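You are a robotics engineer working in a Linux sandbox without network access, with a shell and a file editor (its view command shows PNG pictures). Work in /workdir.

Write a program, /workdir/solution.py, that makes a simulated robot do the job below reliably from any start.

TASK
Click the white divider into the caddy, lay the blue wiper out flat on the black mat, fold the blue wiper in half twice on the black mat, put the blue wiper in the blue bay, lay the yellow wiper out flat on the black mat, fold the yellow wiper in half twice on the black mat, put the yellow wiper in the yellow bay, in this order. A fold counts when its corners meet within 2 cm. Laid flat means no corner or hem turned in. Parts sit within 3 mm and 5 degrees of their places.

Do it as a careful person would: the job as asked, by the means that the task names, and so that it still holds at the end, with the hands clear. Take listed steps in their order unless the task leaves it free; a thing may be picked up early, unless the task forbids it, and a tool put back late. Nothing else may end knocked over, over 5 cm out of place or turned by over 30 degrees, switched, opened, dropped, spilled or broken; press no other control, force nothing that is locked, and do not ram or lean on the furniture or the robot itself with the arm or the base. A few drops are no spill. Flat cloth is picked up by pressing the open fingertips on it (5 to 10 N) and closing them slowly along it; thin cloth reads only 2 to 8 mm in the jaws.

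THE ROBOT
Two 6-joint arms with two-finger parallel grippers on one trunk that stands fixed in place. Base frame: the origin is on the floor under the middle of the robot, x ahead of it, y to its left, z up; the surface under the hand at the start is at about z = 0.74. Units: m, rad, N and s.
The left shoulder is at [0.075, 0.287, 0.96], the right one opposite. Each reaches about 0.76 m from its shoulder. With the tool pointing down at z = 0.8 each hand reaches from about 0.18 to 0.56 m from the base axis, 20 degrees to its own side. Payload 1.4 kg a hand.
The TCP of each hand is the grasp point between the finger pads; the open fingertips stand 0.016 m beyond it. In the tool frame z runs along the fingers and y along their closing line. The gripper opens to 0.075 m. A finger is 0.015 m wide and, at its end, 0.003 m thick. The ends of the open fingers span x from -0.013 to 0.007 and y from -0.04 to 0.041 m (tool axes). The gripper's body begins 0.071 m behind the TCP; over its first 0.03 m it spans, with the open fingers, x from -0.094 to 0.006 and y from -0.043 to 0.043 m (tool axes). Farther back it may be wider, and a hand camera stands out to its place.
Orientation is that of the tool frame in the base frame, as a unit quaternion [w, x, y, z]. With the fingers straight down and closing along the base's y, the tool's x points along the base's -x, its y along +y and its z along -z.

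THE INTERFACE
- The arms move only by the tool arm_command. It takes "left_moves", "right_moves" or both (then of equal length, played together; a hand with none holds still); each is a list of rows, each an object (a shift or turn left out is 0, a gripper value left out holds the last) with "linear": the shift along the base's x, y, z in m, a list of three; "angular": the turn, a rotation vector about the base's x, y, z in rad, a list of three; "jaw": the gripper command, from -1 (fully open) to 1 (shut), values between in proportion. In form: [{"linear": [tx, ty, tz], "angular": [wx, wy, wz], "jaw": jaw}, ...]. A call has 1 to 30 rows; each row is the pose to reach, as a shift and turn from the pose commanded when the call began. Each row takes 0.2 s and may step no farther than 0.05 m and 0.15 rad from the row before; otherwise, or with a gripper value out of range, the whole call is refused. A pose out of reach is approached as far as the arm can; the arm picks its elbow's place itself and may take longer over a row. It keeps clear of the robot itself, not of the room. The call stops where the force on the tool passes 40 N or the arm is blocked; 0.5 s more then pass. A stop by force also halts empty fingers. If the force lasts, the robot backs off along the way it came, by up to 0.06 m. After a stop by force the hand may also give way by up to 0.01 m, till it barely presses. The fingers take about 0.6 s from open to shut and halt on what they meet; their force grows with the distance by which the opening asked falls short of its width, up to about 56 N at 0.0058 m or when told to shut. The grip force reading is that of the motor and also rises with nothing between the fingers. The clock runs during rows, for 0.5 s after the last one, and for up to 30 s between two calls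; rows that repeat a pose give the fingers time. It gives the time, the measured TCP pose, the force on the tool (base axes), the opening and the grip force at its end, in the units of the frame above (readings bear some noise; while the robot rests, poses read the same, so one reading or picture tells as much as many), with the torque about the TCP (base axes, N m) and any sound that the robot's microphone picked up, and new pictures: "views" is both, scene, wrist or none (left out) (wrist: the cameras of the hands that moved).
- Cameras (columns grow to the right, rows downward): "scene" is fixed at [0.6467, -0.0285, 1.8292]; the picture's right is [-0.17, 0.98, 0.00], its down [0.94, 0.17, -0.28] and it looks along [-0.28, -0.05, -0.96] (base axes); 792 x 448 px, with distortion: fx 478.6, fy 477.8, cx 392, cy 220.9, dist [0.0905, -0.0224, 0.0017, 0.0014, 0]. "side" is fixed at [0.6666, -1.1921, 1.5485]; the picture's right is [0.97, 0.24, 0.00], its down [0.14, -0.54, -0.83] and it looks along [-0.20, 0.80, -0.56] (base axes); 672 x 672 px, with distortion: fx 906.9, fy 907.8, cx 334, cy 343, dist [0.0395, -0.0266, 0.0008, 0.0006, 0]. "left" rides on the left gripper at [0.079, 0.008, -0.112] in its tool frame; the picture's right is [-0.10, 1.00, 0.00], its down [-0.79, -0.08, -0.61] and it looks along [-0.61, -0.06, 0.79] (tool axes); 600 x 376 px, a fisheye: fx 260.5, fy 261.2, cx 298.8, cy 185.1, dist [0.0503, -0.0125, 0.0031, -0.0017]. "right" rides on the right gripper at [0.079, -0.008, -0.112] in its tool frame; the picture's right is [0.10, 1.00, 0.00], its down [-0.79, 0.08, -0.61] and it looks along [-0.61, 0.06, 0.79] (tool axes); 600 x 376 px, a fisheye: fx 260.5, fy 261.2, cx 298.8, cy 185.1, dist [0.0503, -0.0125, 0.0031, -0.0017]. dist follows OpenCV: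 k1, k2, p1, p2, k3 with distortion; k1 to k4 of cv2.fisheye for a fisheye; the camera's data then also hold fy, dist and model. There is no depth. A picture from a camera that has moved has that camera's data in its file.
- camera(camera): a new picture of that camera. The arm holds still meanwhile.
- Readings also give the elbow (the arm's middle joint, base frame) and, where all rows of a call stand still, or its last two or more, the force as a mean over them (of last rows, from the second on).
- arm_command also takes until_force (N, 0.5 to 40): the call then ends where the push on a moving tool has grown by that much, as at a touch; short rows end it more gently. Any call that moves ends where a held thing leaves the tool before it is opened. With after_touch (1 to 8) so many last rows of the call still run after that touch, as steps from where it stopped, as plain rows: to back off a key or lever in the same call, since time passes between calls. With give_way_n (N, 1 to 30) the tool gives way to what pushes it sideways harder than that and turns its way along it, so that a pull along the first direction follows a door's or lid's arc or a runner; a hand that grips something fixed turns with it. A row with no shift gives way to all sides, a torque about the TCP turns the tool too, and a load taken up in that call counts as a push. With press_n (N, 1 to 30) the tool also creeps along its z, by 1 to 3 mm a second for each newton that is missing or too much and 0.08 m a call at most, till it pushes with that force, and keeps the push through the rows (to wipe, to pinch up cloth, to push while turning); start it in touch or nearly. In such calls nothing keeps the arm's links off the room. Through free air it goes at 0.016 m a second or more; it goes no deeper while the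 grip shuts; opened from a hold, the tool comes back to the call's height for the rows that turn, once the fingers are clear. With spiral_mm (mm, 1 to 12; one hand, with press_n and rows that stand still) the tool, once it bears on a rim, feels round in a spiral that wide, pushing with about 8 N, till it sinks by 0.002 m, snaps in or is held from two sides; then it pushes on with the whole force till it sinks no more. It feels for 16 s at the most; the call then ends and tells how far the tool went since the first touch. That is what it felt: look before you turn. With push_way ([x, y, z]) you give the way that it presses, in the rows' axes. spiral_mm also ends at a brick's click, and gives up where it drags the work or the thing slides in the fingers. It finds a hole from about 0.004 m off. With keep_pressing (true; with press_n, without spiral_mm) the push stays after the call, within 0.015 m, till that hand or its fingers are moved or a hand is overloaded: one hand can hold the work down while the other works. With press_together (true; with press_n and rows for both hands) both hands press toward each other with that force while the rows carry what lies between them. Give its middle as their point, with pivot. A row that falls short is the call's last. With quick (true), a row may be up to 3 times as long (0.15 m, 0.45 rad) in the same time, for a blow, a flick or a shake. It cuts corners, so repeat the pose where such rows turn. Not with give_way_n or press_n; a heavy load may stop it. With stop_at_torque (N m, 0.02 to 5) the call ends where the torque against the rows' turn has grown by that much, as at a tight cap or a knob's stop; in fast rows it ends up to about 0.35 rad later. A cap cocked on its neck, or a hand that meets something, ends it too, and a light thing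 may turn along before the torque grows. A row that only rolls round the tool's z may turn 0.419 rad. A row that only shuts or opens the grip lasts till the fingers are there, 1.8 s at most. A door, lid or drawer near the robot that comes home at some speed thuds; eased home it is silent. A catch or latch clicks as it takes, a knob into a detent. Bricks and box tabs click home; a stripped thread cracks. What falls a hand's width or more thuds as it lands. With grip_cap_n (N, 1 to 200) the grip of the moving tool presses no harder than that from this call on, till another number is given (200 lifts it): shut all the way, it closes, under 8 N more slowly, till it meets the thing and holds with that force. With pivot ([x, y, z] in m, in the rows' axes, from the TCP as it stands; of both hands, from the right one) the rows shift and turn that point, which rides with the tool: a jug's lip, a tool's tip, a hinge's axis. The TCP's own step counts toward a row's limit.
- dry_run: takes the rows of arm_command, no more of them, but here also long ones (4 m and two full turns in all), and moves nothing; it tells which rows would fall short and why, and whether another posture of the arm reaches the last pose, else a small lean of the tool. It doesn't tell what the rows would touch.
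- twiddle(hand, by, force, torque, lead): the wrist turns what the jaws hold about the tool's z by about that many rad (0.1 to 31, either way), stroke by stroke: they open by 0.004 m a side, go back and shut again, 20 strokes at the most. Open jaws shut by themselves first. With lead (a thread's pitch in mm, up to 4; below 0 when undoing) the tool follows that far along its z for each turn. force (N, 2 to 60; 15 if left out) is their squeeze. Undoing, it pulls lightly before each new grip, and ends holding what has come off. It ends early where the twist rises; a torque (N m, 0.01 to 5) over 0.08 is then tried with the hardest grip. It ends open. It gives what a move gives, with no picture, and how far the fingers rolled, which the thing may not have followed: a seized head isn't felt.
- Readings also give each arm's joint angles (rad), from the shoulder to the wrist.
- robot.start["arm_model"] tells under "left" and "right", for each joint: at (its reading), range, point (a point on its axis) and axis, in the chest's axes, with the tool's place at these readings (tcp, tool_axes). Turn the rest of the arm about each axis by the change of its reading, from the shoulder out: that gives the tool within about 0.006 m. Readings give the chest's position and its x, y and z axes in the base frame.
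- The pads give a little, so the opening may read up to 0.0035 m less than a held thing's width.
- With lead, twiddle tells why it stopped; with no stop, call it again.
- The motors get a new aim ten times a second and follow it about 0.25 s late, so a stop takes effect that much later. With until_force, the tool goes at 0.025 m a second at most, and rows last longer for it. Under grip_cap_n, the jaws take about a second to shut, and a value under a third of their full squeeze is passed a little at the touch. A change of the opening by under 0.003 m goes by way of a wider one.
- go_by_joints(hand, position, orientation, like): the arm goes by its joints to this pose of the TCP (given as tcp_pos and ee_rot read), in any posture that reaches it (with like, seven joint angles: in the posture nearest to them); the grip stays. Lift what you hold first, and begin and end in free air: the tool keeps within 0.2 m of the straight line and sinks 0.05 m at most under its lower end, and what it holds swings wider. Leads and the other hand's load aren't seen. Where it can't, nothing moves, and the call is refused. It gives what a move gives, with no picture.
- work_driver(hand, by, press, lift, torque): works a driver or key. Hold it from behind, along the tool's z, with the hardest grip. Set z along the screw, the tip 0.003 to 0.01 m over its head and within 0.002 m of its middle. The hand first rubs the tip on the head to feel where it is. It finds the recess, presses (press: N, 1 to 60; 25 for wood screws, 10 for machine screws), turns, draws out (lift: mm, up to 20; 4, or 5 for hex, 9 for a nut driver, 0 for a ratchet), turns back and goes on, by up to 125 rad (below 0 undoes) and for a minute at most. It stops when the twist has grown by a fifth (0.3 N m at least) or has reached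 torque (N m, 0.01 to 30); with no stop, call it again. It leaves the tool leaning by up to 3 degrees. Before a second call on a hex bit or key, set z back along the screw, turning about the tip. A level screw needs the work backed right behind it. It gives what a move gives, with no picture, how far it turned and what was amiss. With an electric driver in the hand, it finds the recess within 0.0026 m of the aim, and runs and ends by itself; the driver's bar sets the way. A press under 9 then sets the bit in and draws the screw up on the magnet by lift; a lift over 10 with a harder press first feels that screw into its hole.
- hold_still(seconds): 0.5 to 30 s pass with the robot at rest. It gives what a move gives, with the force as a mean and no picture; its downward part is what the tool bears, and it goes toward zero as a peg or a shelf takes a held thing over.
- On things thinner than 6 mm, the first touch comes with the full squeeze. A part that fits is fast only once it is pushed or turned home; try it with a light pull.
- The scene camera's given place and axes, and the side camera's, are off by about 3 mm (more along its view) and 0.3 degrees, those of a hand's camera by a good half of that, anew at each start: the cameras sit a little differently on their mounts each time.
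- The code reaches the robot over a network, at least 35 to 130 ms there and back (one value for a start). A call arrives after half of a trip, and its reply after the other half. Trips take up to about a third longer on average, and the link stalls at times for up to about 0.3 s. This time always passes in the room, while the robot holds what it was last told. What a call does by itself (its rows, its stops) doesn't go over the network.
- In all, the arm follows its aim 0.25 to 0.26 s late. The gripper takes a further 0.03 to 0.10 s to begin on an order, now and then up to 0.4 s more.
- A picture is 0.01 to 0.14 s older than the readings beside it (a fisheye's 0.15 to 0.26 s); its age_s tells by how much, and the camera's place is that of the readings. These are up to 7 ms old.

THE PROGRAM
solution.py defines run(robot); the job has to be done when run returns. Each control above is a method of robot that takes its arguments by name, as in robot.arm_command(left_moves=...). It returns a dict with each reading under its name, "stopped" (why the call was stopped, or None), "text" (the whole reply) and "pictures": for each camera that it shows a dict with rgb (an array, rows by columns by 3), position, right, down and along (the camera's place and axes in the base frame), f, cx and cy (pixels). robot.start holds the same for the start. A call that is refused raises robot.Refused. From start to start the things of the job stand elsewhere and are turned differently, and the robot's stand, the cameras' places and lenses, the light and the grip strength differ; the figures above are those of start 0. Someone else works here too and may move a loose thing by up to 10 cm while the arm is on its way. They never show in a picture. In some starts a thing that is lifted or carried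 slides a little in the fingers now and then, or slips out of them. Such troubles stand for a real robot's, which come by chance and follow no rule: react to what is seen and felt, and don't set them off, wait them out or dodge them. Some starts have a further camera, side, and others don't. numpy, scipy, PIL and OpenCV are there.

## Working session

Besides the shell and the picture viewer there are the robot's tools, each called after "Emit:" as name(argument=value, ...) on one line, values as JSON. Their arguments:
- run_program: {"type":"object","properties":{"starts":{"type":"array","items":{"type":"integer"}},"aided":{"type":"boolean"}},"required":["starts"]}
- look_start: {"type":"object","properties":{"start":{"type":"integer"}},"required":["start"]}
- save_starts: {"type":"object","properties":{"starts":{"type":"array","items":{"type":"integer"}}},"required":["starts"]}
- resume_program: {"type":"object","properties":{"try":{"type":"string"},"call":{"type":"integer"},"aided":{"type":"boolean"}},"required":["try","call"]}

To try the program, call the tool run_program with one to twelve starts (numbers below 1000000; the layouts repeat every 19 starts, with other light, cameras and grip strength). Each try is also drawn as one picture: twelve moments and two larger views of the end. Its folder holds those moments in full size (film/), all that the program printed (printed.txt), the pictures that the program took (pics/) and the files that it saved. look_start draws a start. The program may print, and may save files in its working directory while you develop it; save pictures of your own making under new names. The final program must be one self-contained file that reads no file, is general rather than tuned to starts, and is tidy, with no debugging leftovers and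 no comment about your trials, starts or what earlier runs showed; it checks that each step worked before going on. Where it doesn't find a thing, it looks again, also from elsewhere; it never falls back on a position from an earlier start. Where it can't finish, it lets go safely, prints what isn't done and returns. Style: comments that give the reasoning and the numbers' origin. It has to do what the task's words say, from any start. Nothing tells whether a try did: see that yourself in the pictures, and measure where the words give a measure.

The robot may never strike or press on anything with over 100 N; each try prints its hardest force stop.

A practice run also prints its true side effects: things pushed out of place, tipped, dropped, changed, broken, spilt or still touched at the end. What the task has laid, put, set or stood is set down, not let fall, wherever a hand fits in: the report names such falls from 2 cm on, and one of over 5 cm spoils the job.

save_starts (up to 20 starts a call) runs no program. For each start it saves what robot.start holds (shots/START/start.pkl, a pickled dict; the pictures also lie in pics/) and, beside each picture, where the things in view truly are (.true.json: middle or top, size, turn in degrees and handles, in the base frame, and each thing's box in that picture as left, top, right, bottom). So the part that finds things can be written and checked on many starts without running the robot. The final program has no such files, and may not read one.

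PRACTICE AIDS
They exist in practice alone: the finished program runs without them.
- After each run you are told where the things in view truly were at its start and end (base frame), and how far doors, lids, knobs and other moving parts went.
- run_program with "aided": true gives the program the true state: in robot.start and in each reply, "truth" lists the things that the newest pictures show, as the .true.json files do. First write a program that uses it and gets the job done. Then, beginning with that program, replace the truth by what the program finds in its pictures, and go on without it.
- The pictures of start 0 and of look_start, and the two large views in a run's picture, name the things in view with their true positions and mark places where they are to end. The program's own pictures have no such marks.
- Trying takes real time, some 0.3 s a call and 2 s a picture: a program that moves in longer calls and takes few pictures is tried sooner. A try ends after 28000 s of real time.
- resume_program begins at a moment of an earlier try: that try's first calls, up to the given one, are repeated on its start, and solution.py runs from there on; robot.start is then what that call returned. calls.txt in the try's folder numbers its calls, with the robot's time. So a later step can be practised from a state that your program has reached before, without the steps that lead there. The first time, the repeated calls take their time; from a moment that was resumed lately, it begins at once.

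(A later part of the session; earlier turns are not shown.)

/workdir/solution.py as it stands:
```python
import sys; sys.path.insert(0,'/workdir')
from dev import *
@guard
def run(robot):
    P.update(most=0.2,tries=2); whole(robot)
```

```bash
cd /workdir && cat parts/30_arms.py
```

```text
# ----------------------------------------------------------------------------------------------
# The arms. A pose is (place of the fingertips, orientation of the tool).
# ----------------------------------------------------------------------------------------------

HANDS = ("left", "right")
SIDE = {"left": 1, "right": -1}
TIP = np.array([-0.003, 0.0, 0.016])  # middle of the fingers' ends, from the TCP, in tool axes
OPEN = 0.075
POINT_DOWN = Rotation.from_matrix(np.diag([-1.0, 1.0, -1.0]))
# Link lengths and joint ranges, read off robot.start["arm_model"].
SHOULDER_OUT, SHOULDER_Z, UPPER_ARM, FOREARM, WRIST_LINK = 0.02, 0.96, 0.264, 0.2522, 0.074
WRIST_FROM_TCP = np.array([-0.0442, 0.0, -0.1665])
MOST_TWIST = 104  # the wrist rolls by 118 degrees either way; leaning the tool uses up the rest
# The hand's camera hangs under a tool that leans outward: at this tilt it clears the table by 2 cm.
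LOW_TILT = 38
TRAVEL_Z = TABLE_Z + 0.075  # the divider and a crumpled wiper stand up to 66 mm high


def tool(yaw, tilt=0.0):
    """Fingers down, closing across the heading yaw, their tips leaning that way by tilt."""
    return Rotation.from_euler("ZY", [yaw, -tilt], degrees=True) * POINT_DOWN


def yaw_and_tilt(turn):
    across, fingers = turn.as_matrix().T[1:]
    yaw = wrap(heading(across) - 90)
    return yaw, np.degrees(np.arctan2(fingers @ toward(yaw), -fingers[2]))


def hands_apart(poses):
    """Whether two grippers keep clear, each taken as 6 cm balls round body, camera and wrist."""
    balls = np.array([(-0.055, 0, -0.09), (0, 0, -0.09), (0.06, 0, -0.115), WRIST_FROM_TCP])
    one, other = (tip + turn.apply(balls - TIP) for tip, turn in poses)
    return norm(one[:, None] - other, axis=-1).min() > 0.12


class Hand:
    """One arm's reach, and what its camera has shown about the error of its readings."""

    # The error (rotation vector, shift) is taken as offsets of the six joints, plus the scene
    # camera's own offset, plus a part that changes over a hand's width, plus the gears' play.
    JOINT_SPREAD = np.radians([1.5, 2.5, 3.5, 4.0, 1.5, 2.5]) ** 2
    FRAME_SPREAD = np.diag([0.006] * 3 + [0.006] * 3) ** 2
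    LOCAL_SPREAD = np.diag([0.005] * 3 + [0.002] * 3) ** 2
    PLAY_SPREAD = np.diag([0.003] * 3 + [0.0015] * 3) ** 2

    def __init__(self, name, start):
        self.name = name
        self.base = at(start["arm_model"][name]["point"][0], SHOULDER_Z)
        self.sightings, self.weights = [], []

    def posture(self, tip, turn):
        """Inverse kinematics: least room to a joint's end (rad), the joints' axes and places."""
        axes = turn.as_matrix()
        wrist = tip + axes @ (WRIST_FROM_TCP - TIP)
        out = unit(at(wrist - self.base, 0))
        across = np.array([-out[1], out[0], 0.0])
        pitch = np.arctan2(axes[:, 2] @ out, axes[2, 2]) % (2 * np.pi)
        shoulder = self.base + SHOULDER_OUT * out
        knuckle = wrist - WRIST_LINK * (np.sin(pitch) * out + np.cos(pitch) * UP)
        span = knuckle - shoulder
        cosine = (span @ span - UPPER_ARM ** 2 - FOREARM ** 2) / (2 * UPPER_ARM * FOREARM)
        bend = np.arccos(min(max(cosine, -1), 1))
        lift = np.arctan2(span @ out, span[2]) - np.arctan2(FOREARM * np.sin(bend),
                                                            UPPER_ARM + FOREARM * np.cos(bend))
        elbow = shoulder + UPPER_ARM * (np.sin(lift) * out + np.cos(lift) * UP)
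        swing = np.sin(pitch) * UP - np.cos(pitch) * out
        # The elbow reads 0.24 rad when straight; it is kept 0.3 rad short of that singularity.
        room = min(bend - 0.3, 2.814 - bend, 2.059 - lift, 1.535 + lift,
                   1.535 - abs(pitch - lift - bend - 0.24),
                   2.059 - np.arccos(min(max(-axes[:, 0] @ swing, -1), 1)))
        return (room, np.array([UP, across, across, across, swing, axes[:, 2]]),
                np.array([self.base, shoulder, elbow, knuckle, wrist, wrist]))

    def bearing(self, point):
        return heading(point - self.base)

    def least_tilt(self, tip, yaw, least=0):
        """The least tilt with which the fingertips reach a place, or None."""
        if self.bearing(tip) * SIDE[self.name] < -57:
            return None  # farther across, the forearm would meet the trunk
        if abs(yaw - self.bearing(tip)) > MOST_TWIST:
            return None
        most = min(80, LOW_TILT + 250 * max(tip[2] - TABLE_Z - 0.01, 0))
        error = self.error(tip, tool(yaw, least))
        read_tip, undo = tip - error[3:], Rotation.from_rotvec(-error[:3])
        for tilt in np.arange(min(least, most), most + 1, 2):
            if self.posture(read_tip, undo * tool(yaw, tilt))[0] > 0.13:
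                return tilt
        return None

    def pose(self, tip, yaw, least=0):
        tilt = self.least_tilt(tip, yaw, least)
        return tip, tool(yaw, max(least, LOW_TILT) if tilt is None else tilt)

    def leaning(self, tip, turn):
        """The pose with its fingertips leant outward just as far as the reach needs."""
        axis = toward(self.bearing(tip) - 90)
        for angle in np.radians(np.arange(0, 62, 2)):
            pose = tip, Rotation.from_rotvec(angle * axis) * turn
            if self.posture(*self.corrected(pose, -1))[0] > 0.13:
                break
        return pose

    def _features(self, tip, turn):
        _, axes, places = self.posture(tip, turn)
        jacobian = np.hstack([axes, np.cross(axes, tip - places)]).T
        return jacobian, np.concatenate([tip / 0.12, turn.as_matrix().ravel() / 1.2])

    def _kinship(self, a, b):
        near = np.exp(-0.5 * np.sum((a[1] - b[1]) ** 2))
        return (a[0] * self.JOINT_SPREAD) @ b[0].T + self.FRAME_SPREAD + near * self.LOCAL_SPREAD

    def error(self, tip, turn):
        """The expected error of the readings at a pose (Gaussian process regression)."""
        if not self.sightings:
            return np.zeros(6)
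        here = self._features(tip, turn)
        error = sum(self._kinship(here, s[0]) @ w for s, w in zip(self.sightings, self.weights))
        # The play stays as last seen so long as the hand has hardly moved.
        still = np.exp(-0.5 * np.sum((here[1] - self.sightings[-1][0][1]) ** 2) / 0.6 ** 2)
        return error + still * self.PLAY_SPREAD @ self.weights[-1]

    def learn(self, tip, turn, error, spread):
        self.sightings = self.sightings[-19:] + [(self._features(tip, turn), error, spread)]
        matrix = np.block([[self._kinship(a[0], b[0]) + (a is b) * (a[2] + self.PLAY_SPREAD)
                            for b in self.sightings] for a in self.sightings])
        errors = np.concatenate([s[1] for s in self.sightings])
        self.weights = np.linalg.solve(matrix, errors).reshape(-1, 6)

    def corrected(self, pose, sign):
        """From a read pose to the true one (sign 1), or back (sign -1)."""
        error = sign * self.error(*pose)
        return pose[0] + error[3:], Rotation.from_rotvec(error[:3]) * pose[1]


class Arms:
    """Moves the hands to true poses and gives pictures with true camera places."""

    def __init__(self, robot):
        self.robot, self.reply = robot, robot.start
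        self.hand = {name: Hand(name, robot.start) for name in HANDS}
        self.commanded = {name: self.read(name) for name in HANDS}
        self.landmarks = self.grey_patch = None
        self.tint = {}

    def read(self, name):
        w, x, y, z = self.reply[name + "_ee_rot"]
        turn = Rotation.from_quat([x, y, z, w])
        return self.reply[name + "_tcp_pos"] + turn.apply(TIP), turn

    def where(self, name):
        return self.hand[name].corrected(self.read(name), 1)

    def gap(self, name):
        return self.reply[name + "_finger_gap"]

    def squeeze(self, name):
        return self.reply[name + "_grasp_force"]

    def heard(self):
        return self.reply["text"].partition("heard:")[2].partition("\n")[0]

    def push(self, name):
        """How hard the hand bears on what is under it."""
        return self.reply.get(name + "_mean force", self.reply[name + "_force"])[2]

    def play(self, rows, views=None, **options):
        """Play each hand's rows of (fingertips, orientation, opening), given as they are read.

        Tells whether all of them were reached.
        """
        if "press_n" in options:
            options["push_way"] = [0, 0, -1]  # along leaning fingers it would skid
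        while all(rows.values()):
            call = dict(options)
            for name in rows:
                tip, turn = self.commanded[name]
                moves = call[name + "_moves"] = []
                for to, to_turn, gap in rows[name][:30]:
                    shift = to - to_turn.apply(TIP) - tip + turn.apply(TIP)
                    moves.append({"linear": shift.tolist(),
                                  "angular": (to_turn * turn.inv()).as_rotvec().tolist()})
                    if gap is not None:
                        moves[-1]["jaw"] = float(np.clip(1 - 2 * gap / OPEN, -1, 1))
                    self.commanded[name] = to, to_turn
                if views and len(rows[name]) <= 30:
                    call["views"] = views
            self.reply = self.robot.arm_command(**call)
            text = self.reply["text"]
            short = bool(self.reply["stopped"]) or "out of reach" in text
            if short or "press_n" in options:
                self.settle(rows)
            # Cloth that only settles in the jaws stops a call too; the caller checks its grip.
            stirred = re.search(r"stopped in row (\d+).*left the tool", text)
            if short and not stirred:
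                return False
            rows = {name: r[int(stirred[1]) if stirred else 30:] for name, r in rows.items()}
            if stirred and all(rows.values()):  # the arm was behind its rows when it stopped
                bridge = self.rows_through({name: r[0][:2] for name, r in rows.items()}, 0.2, None)
                rows = {name: bridge[name][:-1] + rows[name] for name in rows}
        return True

    def rows_through(self, ways, speed, gap):
        rows, last = {name: [] for name in ways}, dict(self.commanded)
        gaps = gap if isinstance(gap, dict) else dict.fromkeys(ways, gap)
        for stage in zip(*map(listed, ways.values())):
            goal = dict(zip(ways, stage))
            shift = {name: goal[name][0] - last[name][0] for name in ways}
            swing = {name: (goal[name][1] * last[name][1].inv()).as_rotvec() for name in ways}
            # A row lasts 0.2 s and may turn 0.15 rad.
            count = max(int(max(norm(shift[name]) / (0.2 * speed), norm(swing[name]) / 0.12))
                        for name in ways) + 1
            for name, share in itertools.product(ways, np.arange(1, count + 1) / count):
                rows[name].append((last[name][0] + share * shift[name],
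                                   Rotation.from_rotvec(share * swing[name]) * last[name][1],
                                   gaps[name]))
            last = goal
        return rows

    def move(self, ways, **options):
        """Move hands together through true poses: ways holds a pose or a list for each hand."""
        return self.glide({name: [self.hand[name].corrected(pose, -1) for pose in listed(way)]
                           for name, way in ways.items()}, **options)

    def glide(self, ways, speed=0.15, gap=None, rest=0, **options):
        """The same for poses as they are read; rest rows at the end let the arm catch up."""
        rows = self.rows_through(ways, speed, gap)
        if options.get("views"):
            rest = max(rest, 3)  # the arm and the picture are each a quarter of a second late
        return self.play({name: r + r[-1:] * rest for name, r in rows.items()}, **options)

    def travel(self, goals, **options):
        """Go to poses in arcs round the shoulders, high enough to pass over everything."""
        ways = {}
        for name, (goal, goal_turn) in goals.items():
            hand, ends = self.hand[name], (self.where(name), (goal, goal_turn))
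            floor = TRAVEL_Z if norm((goal - ends[0][0])[:2]) > 0.03 else 0
            ends = np.array([(hand.bearing(tip), norm((tip - hand.base)[:2]), max(tip[2], floor),
                              *yaw_and_tilt(turn)) for tip, turn in ends])
            ends[:, 3] = ends[:, 0] + np.clip(wrap(ends[:, 3] - ends[:, 0]), -MOST_TWIST, MOST_TWIST)
            ways[name] = [hand.leaning(at(hand.base + radius * toward(bearing), z), tool(yaw, tilt))
                          for bearing, radius, z, yaw, tilt in np.linspace(*ends, 5)]
            ways[name].append((goal, goal_turn))
        done = self.move(ways, speed=0.22, rest=1, **options)
        self.settle(goals)
        return done

    def untangle(self, name, tip, turn):
        """Let the robot find its own way to a pose, where a straight one has failed."""
        try:
            self.reply = self.robot.go_by_joints(hand=name, position=(tip - turn.apply(TIP)).tolist(),
                                                 orientation=np.roll(turn.as_quat(), 1).tolist())
        except self.robot.Refused as refusal:
            print(f"The {name} arm finds no way: {refusal}")
        self.settle([name])

    def stay(self, names, gaps, **options):
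        """Hold the pose for one row for each opening in gaps (None leaves the fingers be)."""
        return self.play({name: [(*self.commanded[name], gap) for gap in gaps] for name in names},
                         **options)

    def rise(self, names, height, **options):
        """Lift straight up, leaning the tool only where the reach needs it."""
        poses = {name: self.where(name) for name in names}
        done = self.move({name: self.hand[name].leaning(tip + height * UP, turn)
                          for name, (tip, turn) in poses.items()}, **options)
        self.settle(names)
        return done

    def settle(self, names):
        """In free air the arm rests where it is told: this sheds what pressing left unknown."""
        self.commanded.update({name: self.read(name) for name in names})

    def picture(self, camera):
        """The picture that came with the last move, or a new one, without its colour cast."""
        cam = self.reply["pictures"].pop(camera, None)
        cam = dict(cam or self.robot.camera(camera=camera)["pictures"][camera])
        cam["clear"] = np.ones(cam["rgb"].shape[:2], bool)
        if camera in HANDS:
            cam["clear"] = clear_of_gripper(cam, *self.read(camera), self.gap(camera))
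        if camera not in self.tint and self.grey_patch is not None:
            seen = sample(cam["rgb"] * cam["clear"][..., None], project(cam, self.grey_patch))
            grey = seen[(seen.min(-1) > 25) & (seen.min(-1) > 0.7 * seen.max(-1))]
            if len(grey) > 400:
                self.tint[camera] = np.float32(grey.mean() / grey.mean(0))
        cam["rgb"] = cam["rgb"] * self.tint.get(camera, np.ones(3, np.float32))
        return cam

    def look(self, name, landmarks=None):
        """A picture of the hand's camera at its true place; the hand learns from it."""
        cam, hand, (tip, turn) = self.picture(name), self.hand[name], self.read(name)
        guess = hand.error(tip, turn)
        edges = (landmarks or self.landmarks)(displaced(cam, guess, tip)["position"])
        # Unseen, the hand may be 6 degrees (30 pixels) off; later, a degree or two.
        angle, shift, reaches = 0.06, 0.012, (30, 20, 10, 5, 3, 3)
        if len(hand.sightings) > 1:
            angle, shift, reaches = 0.015, 0.006, (12, 7, 4, 3)
        error, information, fitted = fit_edges(lambda x: displaced(cam, x, tip), edge_layers(cam),
                                               edges, guess,
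                                               np.diag([angle] * 3 + [shift] * 3) ** 2, reaches)
        if len(fitted) >= 35:
            hand.learn(tip, turn, error, np.linalg.inv(information / 2 + np.eye(6) * 100))
        cam["located"] = len(fitted) >= 100
        if not cam["located"]:
            error = hand.error(tip, turn)
        cam["hand"] = tip + error[3:], Rotation.from_rotvec(error[:3]) * turn
        return displaced(cam, error, tip)


def clear_of_gripper(cam, tip, turn, gap):
    """The pixels of a hand's camera that lie inside its image circle and beside the gripper."""
    g = gap / 2
    # Hulls, in tool axes, that just cover a finger and the gripper's body in the picture.
    finger = np.array([(0.004, g - 0.001, 0.018), (0.004, g + 0.005, 0.018),
                       (0.008, g + 0.013, -0.03), (0.012, g + 0.021, -0.068),
                       (0.004, g + 0.02, -0.082), (-0.055, g - 0.002, -0.068),
                       (0.008, g - 0.001, -0.068)])
    body = [(0.008, s * y, z) for s in (1, -1)
            for y, z in ((0.044, -0.071), (0, -0.071), (0.04, -0.095), (0.03, -0.125))]
    clear = np.zeros(cam["rgb"].shape[:2], np.uint8)
    cv2.circle(clear, (round(cam["cx"]), round(cam["cy"])), clear.shape[1] // 2 - 2, 1, -1)
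    for solid in (finger, finger * [1, -1, 1], body):
        pixels = project(cam, tip + turn.apply(solid - TIP))
        cv2.fillConvexPoly(clear, cv2.convexHull(pixels.astype(np.int32)), 0)
    return clear > 0
```

```bash
cd /workdir && cat tmp/80_fold_z2.py; echo ------; cat tmp/80_fold_over.py | sed -n '30,200p'; for d in runs/0[7-9]* runs/1[0-2]*; do echo "$(basename $d): $(tail -n +4 $d/solution.py | tr '\n' ' ' | sed 's/def run(robot)://; s/  */ /g' | cut -c1-110)"; done
```

```text
class FirstFold(Handling):
    """Lift the flat wiper by the middles of its side hems: its halves then hang equally long."""

    def run(self):
        quad = Quad(self.see())
        middles = {"left": quad.corners[2:].mean(0), "right": quad.corners[:2].mean(0)}
        across = heading(middles["left"] - middles["right"])
        self.pinch({name: self.hand[name].pose(
            self.surface(middles[name] - SIDE[name] * MARGIN * toward(across)),
            across - 90 - 90 * SIDE[name], 15) for name in HANDS})
        drop = WIPER_SIDE / 2 - 0.01
        crease = self.on_mat(SecondFold.STRIP - [0.02, 0, 0], WIPER_SIDE / 2, WIPER_SIDE)
        crease[0] -= WIPER_SIDE / 4 - 0.01

        def path(*stations):
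            return {name: [self.hand[name].leaning(
                crease + [ahead, SIDE[name] * (WIPER_SIDE / 2 - MARGIN + 0.004), height],
                tool(-90 * SIDE[name], 15)) for ahead, height in stations] for name in HANDS}

        self.arms.rise(HANDS, 0.06, speed=0.08)
        self.carry(path((drop + 0.07, drop + 0.02)), speed=0.08, rest=4)
        DEBUG("hung1", self)
        self.carry(path((drop + 0.035, drop - 0.015), (drop - 0.03, drop - 0.04), (0.01, 0.014),
                        (0, 0.007)), speed=0.07)
        self.let_go(HANDS, 0.035)


class SecondFold(Handling):
    """Scoop up the strip's near end and lay it on the far end, where the hands see that lie.

    A pinch would get the upper ply alone; a finger that sweeps along the mat pushes both.
    """

    STRIP = np.array([0.44, -0.03, MAT_Z])  # here both hands reach both ends from their sides
    BITE = 0.044  # the inner ply of the loop needs 6 mm more than a single one
    # The grippers' bodies stick out toward each other: their tilts must add up to 48 degrees.
    # The one on the open side stands nearly upright, so that its whole tip sweeps the mat.
    TILT = {"left": 40, "right": 8}
    INSET = {"left": MARGIN, "right": MARGIN + 0.003}

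    def run(self):
        quad = self.line_up()
        self.scoop({name: Scoop(self.spot(name, corner, quad.angle, self.BITE, PLY), quad.angle + 180,
                                quad.angle - 90 * SIDE[name], self.TILT[name], self.BITE + 0.004)
                    for name, corner in zip(HANDS, quad.corners[[3, 0]])}, force=P["F"])
        DEBUG("held", self)
        self.lay_in_two(quad)

    def line_up(self):
        """Turn the strip clockwise to lie straight ahead, with its open side on the right."""
        wish = np.maximum(self.STRIP, self.bench.mat - [1, 0.04, 1])  # room beside the caddy
        place = self.on_mat(wish, WIPER_SIDE - 0.02, WIPER_SIDE / 2)
        for _ in range(4):
            quad = Quad(self.see())
            angle = quad.angle + 90 * (quad.sides[1] > quad.sides[0])
            print("TEST strip", (quad.sides * 1e3).round(), (quad.bluntness * 1e3).round(), round(quad.waviness * 1e3), round(angle), quad.middle - place)
            DEBUG("strip", self)
            if abs(angle) < 8 and np.all(abs(quad.middle - place) < (0.015, 0.02, 1)):
                return quad
            self.turn(quad.middle, place, quad.middle + spun([[0.07, 0.04, 0], [-0.09, -0.04, 0]], angle),
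                      -angle)
        raise Trouble("the strip cannot be turned")

    def spot(self, name, corner, angle, ahead, height):
        return at(corner, MAT_Z) + spun([ahead, -SIDE[name] * self.INSET[name], height], angle)

    def path(self, corners, *stations):
        angle = heading(corners[0] - corners[1]) - 90
        return {name: [self.hand[name].leaning(self.spot(name, corner, angle, *station),
                                               tool(angle - 90 * SIDE[name], self.TILT[name]))
                       for station in stations] for name, corner in zip(HANDS, corners)}

    def lying_corner(self, name, guess):
        """The lying end's corner on a hand's side, as that hand's camera shows it."""
        cam = self.arms.look(name)
        view = TopView(cam, guess - 0.07, guess + 0.07, MAT_Z + PLY, 0.001)
        points = view.points[morph(cloth_mask(view, self.colour), cv2.MORPH_OPEN, 1)]
        need(len(points) > 100, "the lying end is not in view")
        corner = points[np.argmax(points @ [-1, SIDE[name], 0])]
        print("TEST free", name, ((corner - guess) * 1e3).round())
        DEBUG("free", self, cam, name)
        return corner

    def lay_in_two(self, quad):
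        arms, half, drop = self.arms, WIPER_SIDE / 2, WIPER_SIDE - self.BITE
        ends = rectangle(self.on_mat(at((0.42, quad.middle[1]), MAT_Z), half + 0.04, half),
                         half, quad.sides[3], 0)[[3, 0]]
        arms.rise(HANDS, 0.02, speed=0.06)
        above = quad.middle[0] - ends[0][0]
        self.carry(self.path(ends, (above - 0.03, 0.13), (above - 0.03, drop + 0.03), (-0.03, drop + 0.02)),
                   speed=0.08, rest=5)
        DEBUG("hung", self)
        self.carry(self.path(ends, (0.015, drop - 0.012), (half + 0.015, drop - half + 0.005),
                             (half - 0.02, drop - half - 0.005)), speed=0.07, views="wrist")
        arms.settle(HANDS)
        ends = [self.lying_corner(name, end) for name, end in zip(HANDS, ends)]
        ends[0] = ends[1] + unit(ends[0] - ends[1]) * quad.sides[3]
        DEBUG("half", self)
        ahead = self.BITE - P["over"]
        self.carry(self.path(ends, (ahead + 0.04, 0.07), (ahead + 0.008, 0.04), (ahead, 0.024)),
                   speed=0.06, rest=2)
        DEBUG("down", self)
        arms.play({name: [(tip - [gap / 2, 0, 0], turn, gap) for gap in (0.015, 0.03, 0.05, 0.05)]
                   for name, (tip, turn) in arms.commanded.items()})
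        DEBUG("open", self)
        arms.rise(HANDS, HOVER)


P = dict(F=14, over=-0.004)
------

    A pinch would get the upper ply alone; a finger that sweeps along the mat pushes both.
    """

    STRIP = np.array([0.44, -0.03, MAT_Z])  # here both hands reach both ends from their sides
    BITE = 0.034  # the inner ply of the loop needs 6 mm more than a single one
    # The grippers' bodies stick out toward each other: their tilts must add up to 48 degrees.
    # The one on the open side stands nearly upright, so that its whole tip sweeps the mat.
    TILT = {"left": 40, "right": 8}
    INSET = {"left": MARGIN, "right": MARGIN + 0.003}

    def run(self):
        quad = self.line_up()
        self.scoop({name: Scoop(self.spot(name, corner, quad.angle, self.BITE, PLY), quad.angle + 180,
                                quad.angle - 90 * SIDE[name], self.TILT[name], self.BITE + 0.004)
                    for name, corner in zip(HANDS, quad.corners[[3, 0]])}, force=P["F"])
        DEBUG("held", self)
        self.turn_over(quad)

    def line_up(self):
        """Turn the strip clockwise to lie straight ahead, with its open side on the right."""
        wish = np.maximum(self.STRIP, self.bench.mat - [1, 0.04, 1])  # room beside the caddy
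        place = self.on_mat(wish, WIPER_SIDE - 0.02, WIPER_SIDE / 2)
        for _ in range(4):
            quad = Quad(self.see())
            angle = quad.angle + 90 * (quad.sides[1] > quad.sides[0])
            print("TEST strip", (quad.sides * 1e3).round(), (quad.bluntness * 1e3).round(), round(quad.waviness * 1e3), round(angle), quad.middle - place)
            DEBUG("strip", self)
            if abs(angle) < 8 and np.all(abs(quad.middle - place) < (0.015, 0.02, 1)):
                return quad
            self.turn(quad.middle, place, quad.middle + spun([[0.07, 0.04, 0], [-0.09, -0.04, 0]], angle),
                      -angle)
        raise Trouble("the strip cannot be turned")

    def spot(self, name, corner, angle, ahead, height):
        return at(corner, MAT_Z) + spun([ahead, -SIDE[name] * self.INSET[name], height], angle)

    def path(self, corners, *stations):
        angle = heading(corners[0] - corners[1]) - 90
        return {name: [self.hand[name].leaning(self.spot(name, corner, angle, *station),
                                               tool(angle - 90 * SIDE[name], self.TILT[name]))
                       for station in stations] for name, corner in zip(HANDS, corners)}

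    def lying_corner(self, name, guess):
        """The far corner on a hand's side, as that hand's camera shows it."""
        cam = self.arms.look(name)
        view = TopView(cam, guess - 0.06, guess + 0.06, MAT_Z + PLY, 0.001)
        points = view.points[morph(cloth_mask(view, self.colour), cv2.MORPH_OPEN, 1)]
        need(len(points) > 100, "the far end is not in view")
        corner = points[np.argmax(points @ [1, SIDE[name], 0])]
        print("TEST free", name, ((corner - guess) * 1e3).round())
        DEBUG("free", self, cam, name)
        return corner

    def turn_over(self, quad):
        arms, half = self.arms, WIPER_SIDE / 2
        # Lifting the near end also draws the far one in, to where the hands reach it upright.
        ends = rectangle(self.on_mat(at((0.42, quad.middle[1]), MAT_Z), half, half),
                         half, quad.sides[3], 0)[[2, 1]]
        arms.rise(HANDS, 0.02, speed=0.06)
        self.carry(self.path(ends, (-half - 0.05, 0.13), (-half, half - self.BITE + 0.015)),
                   speed=0.07, views="wrist")
        arms.settle(HANDS)
        ends = [self.lying_corner(name, end) for name, end in zip(HANDS, ends)]
        ends[0] = ends[1] + unit(ends[0] - ends[1]) * quad.sides[3]
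        DEBUG("half", self)
        ahead = P["over"] - self.BITE
        self.carry(self.path(ends, (ahead - 0.055, 0.09), (ahead - 0.01, 0.04), (ahead, 0.018)),
                   speed=0.06, rest=2)
        DEBUG("down", self)
        arms.play({name: [(tip + [gap / 2, 0, 0], turn, gap) for gap in (0.015, 0.03, 0.045, 0.045)]
                   for name, (tip, turn) in arms.commanded.items()})
        DEBUG("open", self)
        arms.move(self.path(ends, (ahead + 0.025, P["sweep"]), (0.035, P["sweep"])), speed=0.04)
        arms.rise(HANDS, HOVER)


P = dict(F=14, over=0.008, sweep=0.015)
070_start41:  fix_start(robot); w=Workplace(robot); col='blue' if seed()<57 else 'yellow'; f=LayFlat(w,col); a=w.arms; o=f.
071_start2:  fix_start(robot); w=Workplace(robot); col='blue'; f=LayFlat(w,col); a=w.arms; HOOK.clear() V={71:[(.028,0,0,0
072_start2:  fix_start(robot); w=Workplace(robot); col='blue'; f=LayFlat(w,col); a=w.arms; HOOK.clear() V={71:[(.028,0,0,0
073_start2:  fix_start(robot); w=Workplace(robot); col='blue'; f=LayFlat(w,col); a=w.arms; HOOK.clear() V={71:[(.028,0,0,0
074_start51:  fix_start(robot); w=Workplace(robot); col='blue' if seed()<57 else 'yellow'; f=LayFlat(w,col); a=w.arms def s
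075_start57:  fix_start(robot); w=Workplace(robot); col='blue' if seed()<57 else 'yellow'; f=LayFlat(w,col); a=w.arms def s
076_start41:  fix_start(robot); w=Workplace(robot); col='blue' if seed()<57 else 'yellow'; f=LayFlat(w,col); a=w.arms def s
077_start2:  fix_start(robot); w=Workplace(robot); col='blue' if seed()<57 else 'yellow'; fold_hooks(col) FirstFold(w,col)
078_start2:  fix_start(robot); w=Workplace(robot); col='blue' if seed()<57 else 'yellow'; fold_hooks(col) FirstFold(w,col)
079_start63:  fix_start(robot); w=Workplace(robot); col='blue' if seed()<57 else 'yellow'; fold_hooks(col) FirstFold(w,col)
080_start2:  fix_start(robot); w=Workplace(robot); col='blue' if seed()<57 else 'yellow'; fold_hooks(col) f=SecondFold(w,c
081_start2: @guard fix_start(robot); w=Workplace(robot); col='blue' if seed()<57 else 'yellow'; fold_hooks(col); del HOOK[
082_start63: @guard fix_start(robot); w=Workplace(robot); col='blue' if seed()<57 else 'yellow'; fold_hooks(col); del HOOK[
083_start42: @guard fix_start(robot); w=Workplace(robot); col='blue' if seed()<57 else 'yellow'; fold_hooks(col); del HOOK[
084_start75: @guard fix_start(robot); w=Workplace(robot); col='blue' if seed()<57 else 'yellow'; fold_hooks(col); del HOOK[
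085_start2: @guard fix_start(robot); w=Workplace(robot); col='blue' if seed()<57 else 'yellow'; page_hooks(col) Handling.s
086_start42: @guard fix_start(robot); w=Workplace(robot); col='blue' if seed()<57 else 'yellow'; page_hooks(col) Handling.s
087_start2: @guard fix_start(robot); w=Workplace(robot); col='blue' if seed()<57 else 'yellow'; page_hooks(col) Handling.s
088_start42: @guard fix_start(robot); w=Workplace(robot); col='blue' if seed()<57 else 'yellow'; page_hooks(col) Handling.s
089_start2: @guard fix_start(robot); w=Workplace(robot); col='blue' if seed()<57 else 'yellow'; page_hooks(col,('held','hu
090_start42: @guard fix_start(robot); w=Workplace(robot); col='blue' if seed()<57 else 'yellow'; page_hooks(col,('held','hu
091_start63: @guard fix_start(robot); w=Workplace(robot); col='blue' if seed()<57 else 'yellow'; page_hooks(col,('held','hu
092_start2: @guard fix_start(robot); w=Workplace(robot); col='blue' if seed()<57 else 'yellow'; page_hooks(col,('held','hu
093_start42: @guard fix_start(robot); w=Workplace(robot); col='blue' if seed()<57 else 'yellow'; page_hooks(col,('held','hu
094_start63: @guard fix_start(robot); w=Workplace(robot); col='blue' if seed()<57 else 'yellow'; page_hooks(col,('held','hu
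095_start2: @guard fix_start(robot); w=Workplace(robot); col='blue' if seed()<57 else 'yellow'; page_hooks(col,('in',)) Ha
096_start42: @guard fix_start(robot); w=Workplace(robot); col='blue' if seed()<57 else 'yellow'; page_hooks(col,('in',)) Ha
097_start63: @guard fix_start(robot); w=Workplace(robot); col='blue' if seed()<57 else 'yellow'; page_hooks(col,('in',)) Ha
098_start2: @guard fix_start(robot); w=Workplace(robot); col='blue' if seed()<57 else 'yellow'; page_hooks(col,('in',)) Ha
099_start42: @guard fix_start(robot); w=Workplace(robot); col='blue' if seed()<57 else 'yellow'; page_hooks(col,('in',)) Ha
100_start63: @guard fix_start(robot); w=Workplace(robot); col='blue' if seed()<57 else 'yellow'; page_hooks(col,('in',)) Ha
101_start2: @guard fix_start(robot); w=Workplace(robot); col='blue' if seed()<57 else 'yellow'; page_hooks(col,('in','hung
102_start42: @guard fix_start(robot); w=Workplace(robot); col='blue' if seed()<57 else 'yellow'; page_hooks(col,('in','hung
103_start63: @guard fix_start(robot); w=Workplace(robot); col='blue' if seed()<57 else 'yellow'; page_hooks(col,('in','hung
104_start2: @guard fix_start(robot); w=Workplace(robot); col='blue' if seed()<57 else 'yellow'; page_hooks(col,('in','held
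105_start42: @guard fix_start(robot); w=Workplace(robot); col='blue' if seed()<57 else 'yellow'; page_hooks(col,('in','held
106_start63: @guard fix_start(robot); w=Workplace(robot); col='blue' if seed()<57 else 'yellow'; page_hooks(col,('in','held
107_start2: @guard fix_start(robot); w=Workplace(robot); col='blue' if seed()<57 else 'yellow'; stack=over_hooks(col,('hel
108_start42: @guard fix_start(robot); w=Workplace(robot); col='blue' if seed()<57 else 'yellow'; stack=over_hooks(col,('hel
109_start63: @guard fix_start(robot); w=Workplace(robot); col='blue' if seed()<57 else 'yellow'; stack=over_hooks(col,('hel
110_start2: @guard fix_start(robot); w=Workplace(robot); col='blue' if seed()<57 else 'yellow'; stack=pinch_hooks(col) Han
111_start42: @guard fix_start(robot); w=Workplace(robot); col='blue' if seed()<57 else 'yellow'; stack=pinch_hooks(col) Han
112_start63: @guard fix_start(robot); w=Workplace(robot); col='blue' if seed()<57 else 'yellow'; stack=pinch_hooks(col) Han
113_start2: @guard fix_start(robot); w=Workplace(robot); col='blue' if seed()<57 else 'yellow'; a=w.arms f=Handling(w,col)
114_start42: @guard fix_start(robot); w=Workplace(robot); col='blue' if seed()<57 else 'yellow'; a=w.arms f=Handling(w,col)
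115_start63: @guard fix_start(robot); w=Workplace(robot); col='blue' if seed()<57 else 'yellow'; a=w.arms f=Handling(w,col)
116_start2: @guard fix_start(robot); w=Workplace(robot); col='blue' if seed()<57 else 'yellow' f=SecondFold(w,col) d_singl
117_start42: @guard fix_start(robot); w=Workplace(robot); col='blue' if seed()<57 else 'yellow' f=SecondFold(w,col) d_singl
118_start63: @guard fix_start(robot); w=Workplace(robot); col='blue' if seed()<57 else 'yellow' f=SecondFold(w,col) d_singl
119_start2: @guard fix_start(robot); w=Workplace(robot); col='blue' if seed()<57 else 'yellow' f=SecondFold(w,col) if runn
120_start42: @guard fix_start(robot); w=Workplace(robot); col='blue' if seed()<57 else 'yellow' f=SecondFold(w,col) if runn
121_start63: @guard fix_start(robot); w=Workplace(robot); col='blue' if seed()<57 else 'yellow' f=SecondFold(w,col) if runn
122_start2: @guard fix_start(robot); w=Workplace(robot); col='blue' if seed()<57 else 'yellow' f=SecondFold(w,col) if runn
123_start42: @guard fix_start(robot); w=Workplace(robot); col='blue' if seed()<57 else 'yellow' f=SecondFold(w,col) if runn
124_start63: @guard fix_start(robot); w=Workplace(robot); col='blue' if seed()<57 else 'yellow' f=SecondFold(w,col) if runn
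125_start2: @guard fix_start(robot); w=Workplace(robot); col='blue' if seed()<57 else 'yellow' f=SecondFold(w,col) d_regri
126_start42: @guard fix_start(robot); w=Workplace(robot); col='blue' if seed()<57 else 'yellow' f=SecondFold(w,col) d_regri
127_start63: @guard fix_start(robot); w=Workplace(robot); col='blue' if seed()<57 else 'yellow' f=SecondFold(w,col) d_regri
128_start2: @guard fix_start(robot); w=Workplace(robot); col='blue' if seed()<57 else 'yellow' stack=over_hooks(col,('held
129_start42: @guard fix_start(robot); w=Workplace(robot); col='blue' if seed()<57 else 'yellow' stack=over_hooks(col,('held
```

```bash
cd /workdir && for d in runs/10[7-9]* runs/11[6-9]* runs/12* runs/13[0-9]*; do echo "$(basename $d): $(tail -n +6 $d/solution.py | tr '\n' ' ' | sed 's/def run(robot)://; s/  */ /g' | cut -c1-150)"; grep -v '^#\|look\|SNAP\|>>\|TEST' $d/log.txt | tail -2 | cut -c1-130; done
```

```text
107_start2:  fix_start(robot); w=Workplace(robot); col='blue' if seed()<57 else 'yellow'; stack=over_hooks(col,('held','free','down','open')) Handling.see=dev._se
   TRUTH blue [[0.494, -0.108, 0.744], [0.483, -0.104, 0.759], [0.52, -0.108, 0.744], [0.488, -0.111, 0.746]] 0.28 0.77
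108_start42:  fix_start(robot); w=Workplace(robot); col='blue' if seed()<57 else 'yellow'; stack=over_hooks(col,('held','free','down','open')) Handling.see=dev._se
   TRUTH blue [[0.501, -0.122, 0.744], [0.405, -0.003, 0.761], [0.507, -0.115, 0.762], [0.491, -0.121, 0.745]] 0.26 0.774
109_start63:  fix_start(robot); w=Workplace(robot); col='blue' if seed()<57 else 'yellow'; stack=over_hooks(col,('held','free','down','open')) Handling.see=dev._se
   TRUTH yellow [[0.49, -0.089, 0.745], [0.509, -0.094, 0.746], [0.495, -0.089, 0.764], [0.492, -0.083, 0.744]] 0.28 0.764
116_start2:  fix_start(robot); w=Workplace(robot); col='blue' if seed()<57 else 'yellow' f=SecondFold(w,col) d_single(f,way=(1,0,0),pitch=25,inset={2:0.035,42:0.0
   TRUTH blue [[0.597, -0.103, 0.744], [0.311, -0.097, 0.744], [0.307, -0.098, 0.749], [0.591, -0.106, 0.745]] 0.5 0.753
   TRUTH blue [[0.625, -0.094, 0.744], [0.582, -0.096, 0.767], [0.628, -0.084, 0.768], [0.621, -0.097, 0.745]] 0.26 0.78
117_start42:  fix_start(robot); w=Workplace(robot); col='blue' if seed()<57 else 'yellow' f=SecondFold(w,col) d_single(f,way=(1,0,0),pitch=25,inset={2:0.035,42:0.0
   TRUTH blue [[0.594, -0.119, 0.744], [0.309, -0.11, 0.745], [0.304, -0.111, 0.744], [0.583, -0.118, 0.746]] 0.51 0.755
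   TRUTH blue [[0.603, -0.118, 0.744], [0.59, -0.117, 0.76], [0.594, -0.118, 0.766], [0.593, -0.121, 0.745]] 0.25 0.766
118_start63:  fix_start(robot); w=Workplace(robot); col='blue' if seed()<57 else 'yellow' f=SecondFold(w,col) d_single(f,way=(1,0,0),pitch=25,inset={2:0.035,42:0.0
   TRUTH yellow [[0.587, -0.068, 0.75], [0.304, -0.055, 0.746], [0.299, -0.055, 0.744], [0.585, -0.064, 0.747]] 0.51 0.755
   TRUTH yellow [[0.598, -0.068, 0.75], [0.597, -0.047, 0.761], [0.354, -0.099, 0.755], [0.596, -0.064, 0.746]] 0.38 0.774
119_start2:  fix_start(robot); w=Workplace(robot); col='blue' if seed()<57 else 'yellow' f=SecondFold(w,col) if runno()<122: d_single(f,way=(1,0,0),pitch=25,inset
   TRUTH blue [[0.592, -0.104, 0.744], [0.582, -0.11, 0.752], [0.616, -0.099, 0.744], [0.587, -0.107, 0.746]] 0.27 0.796
120_start42:  fix_start(robot); w=Workplace(robot); col='blue' if seed()<57 else 'yellow' f=SecondFold(w,col) if runno()<122: d_single(f,way=(1,0,0),pitch=25,inset
   TRUTH blue [[0.588, -0.12, 0.744], [0.593, -0.094, 0.765], [0.597, -0.1, 0.762], [0.574, -0.123, 0.745]] 0.25 0.777
121_start63:  fix_start(robot); w=Workplace(robot); col='blue' if seed()<57 else 'yellow' f=SecondFold(w,col) if runno()<122: d_single(f,way=(1,0,0),pitch=25,inset
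   TRUTH yellow [[0.582, -0.069, 0.749], [0.538, -0.06, 0.771], [0.528, -0.042, 0.749], [0.58, -0.065, 0.746]] 0.23 0.778
122_start2:  fix_start(robot); w=Workplace(robot); col='blue' if seed()<57 else 'yellow' f=SecondFold(w,col) if runno()<122: d_single(f,way=(1,0,0),pitch=25,inset
   TRUTH blue [[0.596, -0.107, 0.744], [0.566, -0.107, 0.765], [0.59, -0.111, 0.759], [0.591, -0.11, 0.747]] 0.27 0.78
123_start42:  fix_start(robot); w=Workplace(robot); col='blue' if seed()<57 else 'yellow' f=SecondFold(w,col) if runno()<122: d_single(f,way=(1,0,0),pitch=25,inset
   TRUTH blue [[0.586, -0.121, 0.744], [0.51, -0.108, 0.753], [0.532, -0.131, 0.746], [0.574, -0.123, 0.745]] 0.24 0.782
124_start63:  fix_start(robot); w=Workplace(robot); col='blue' if seed()<57 else 'yellow' f=SecondFold(w,col) if runno()<122: d_single(f,way=(1,0,0),pitch=25,inset
   TRUTH yellow [[0.581, -0.069, 0.746], [0.582, -0.064, 0.76], [0.571, -0.067, 0.765], [0.579, -0.065, 0.744]] 0.26 0.766
125_start2:  fix_start(robot); w=Workplace(robot); col='blue' if seed()<57 else 'yellow' f=SecondFold(w,col) d_regrip(f,{2:0.02,42:0.038}.get(seed(),0.055)) 
dev.Trouble: short

126_start42:  fix_start(robot); w=Workplace(robot); col='blue' if seed()<57 else 'yellow' f=SecondFold(w,col) d_regrip(f,{2:0.02,42:0.038}.get(seed(),0.055)) 
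dev.Trouble: short

127_start63:  fix_start(robot); w=Workplace(robot); col='blue' if seed()<57 else 'yellow' f=SecondFold(w,col) d_regrip(f,{2:0.02,42:0.038}.get(seed(),0.055)) 
dev.Trouble: short

128_start2:  fix_start(robot); w=Workplace(robot); col='blue' if seed()<57 else 'yellow' stack=over_hooks(col,('held','hung','free','down','open')); Handling.see=
   TRUTH blue [[0.317, -0.086, 0.744], [0.337, -0.075, 0.747], [0.326, -0.077, 0.752], [0.351, -0.112, 0.746]] 0.28 0.775
129_start42:  fix_start(robot); w=Workplace(robot); col='blue' if seed()<57 else 'yellow' stack=over_hooks(col,('held','hung','free','down','open')); Handling.see=
   TRUTH blue [[0.315, -0.142, 0.745], [0.349, -0.146, 0.748], [0.349, -0.149, 0.749], [0.336, -0.149, 0.752]] 0.24 0.774
130_start63:  fix_start(robot); w=Workplace(robot); col='blue' if seed()<57 else 'yellow' stack=over_hooks(col,('held','hung','free','down','open')); Handling.see=
   TRUTH yellow [[0.339, -0.078, 0.744], [0.343, -0.065, 0.746], [0.446, 0.038, 0.76], [0.302, 0.016, 0.744]] 0.32 0.775
131_start63:  fix_start(robot); w=Workplace(robot); col='blue' if seed()<57 else 'yellow' f=SecondFold(w,col); a=f.arms; q=Quad(dev._see(f)); e=f.bench.mat-TRUTH['
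132_start2:  fix_start(robot); w=Workplace(robot); col='blue' if seed()<57 else 'yellow' f=SecondFold(w,col); a=f.arms; q=Quad(dev._see(f)); e=f.bench.mat-TRUTH['
133_start2:  fix_start(robot); w=Workplace(robot); col='blue' if seed()<57 else 'yellow' stack=pinch_hooks(col); Handling.see=dev._see f=SecondFold(w,col); f.run(
   TRUTH blue [[0.472, -0.09, 0.744], [0.466, -0.094, 0.744], [0.459, -0.102, 0.744], [0.471, -0.093, 0.749]] 0.25 0.772
134_start42:  fix_start(robot); w=Workplace(robot); col='blue' if seed()<57 else 'yellow' stack=pinch_hooks(col); Handling.see=dev._see f=SecondFold(w,col); f.run(
   TRUTH blue [[0.471, -0.111, 0.749], [0.466, -0.114, 0.744], [0.459, -0.12, 0.744], [0.452, -0.112, 0.749]] 0.26 0.77
135_start63:  fix_start(robot); w=Workplace(robot); col='blue' if seed()<57 else 'yellow' stack=pinch_hooks(col); Handling.see=dev._see f=SecondFold(w,col); f.run(
   TRUTH yellow [[0.47, -0.065, 0.756], [0.449, -0.063, 0.749], [0.491, -0.035, 0.748], [0.465, -0.063, 0.752]] 0.27 0.764
136_start42:  fix_start(robot); w=Workplace(robot); col='blue' if seed()<57 else 'yellow' stack=pinch_hooks(col); Handling.see=dev._see P.update([dict(wide=0.074,n
   TRUTH blue [[0.47, -0.123, 0.746], [0.468, -0.111, 0.744], [0.462, -0.114, 0.744], [0.447, -0.124, 0.746]] 0.25 0.774
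137_start63:  fix_start(robot); w=Workplace(robot); col='blue' if seed()<57 else 'yellow' stack=pinch_hooks(col); Handling.see=dev._see P.update([dict(wide=0.074,n
   TRUTH yellow [[0.466, -0.073, 0.755], [0.448, -0.074, 0.75], [0.471, -0.067, 0.746], [0.471, -0.067, 0.752]] 0.27 0.766
138_start42:  fix_start(robot); w=Workplace(robot); col='blue' if seed()<57 else 'yellow' stack=pinch_hooks(col); Handling.see=dev._see P.update([dict(wide=0.074,n
   TRUTH blue [[0.481, -0.115, 0.751], [0.472, -0.123, 0.745], [0.465, -0.13, 0.745], [0.453, -0.121, 0.748]] 0.25 0.774
139_start63:  fix_start(robot); w=Workplace(robot); col='blue' if seed()<57 else 'yellow' stack=pinch_hooks(col); Handling.see=dev._see P.update([dict(wide=0.074,n
   TRUTH yellow [[0.467, -0.067, 0.759], [0.43, -0.031, 0.744], [0.49, -0.037, 0.756], [0.468, -0.063, 0.756]] 0.27 0.768
```

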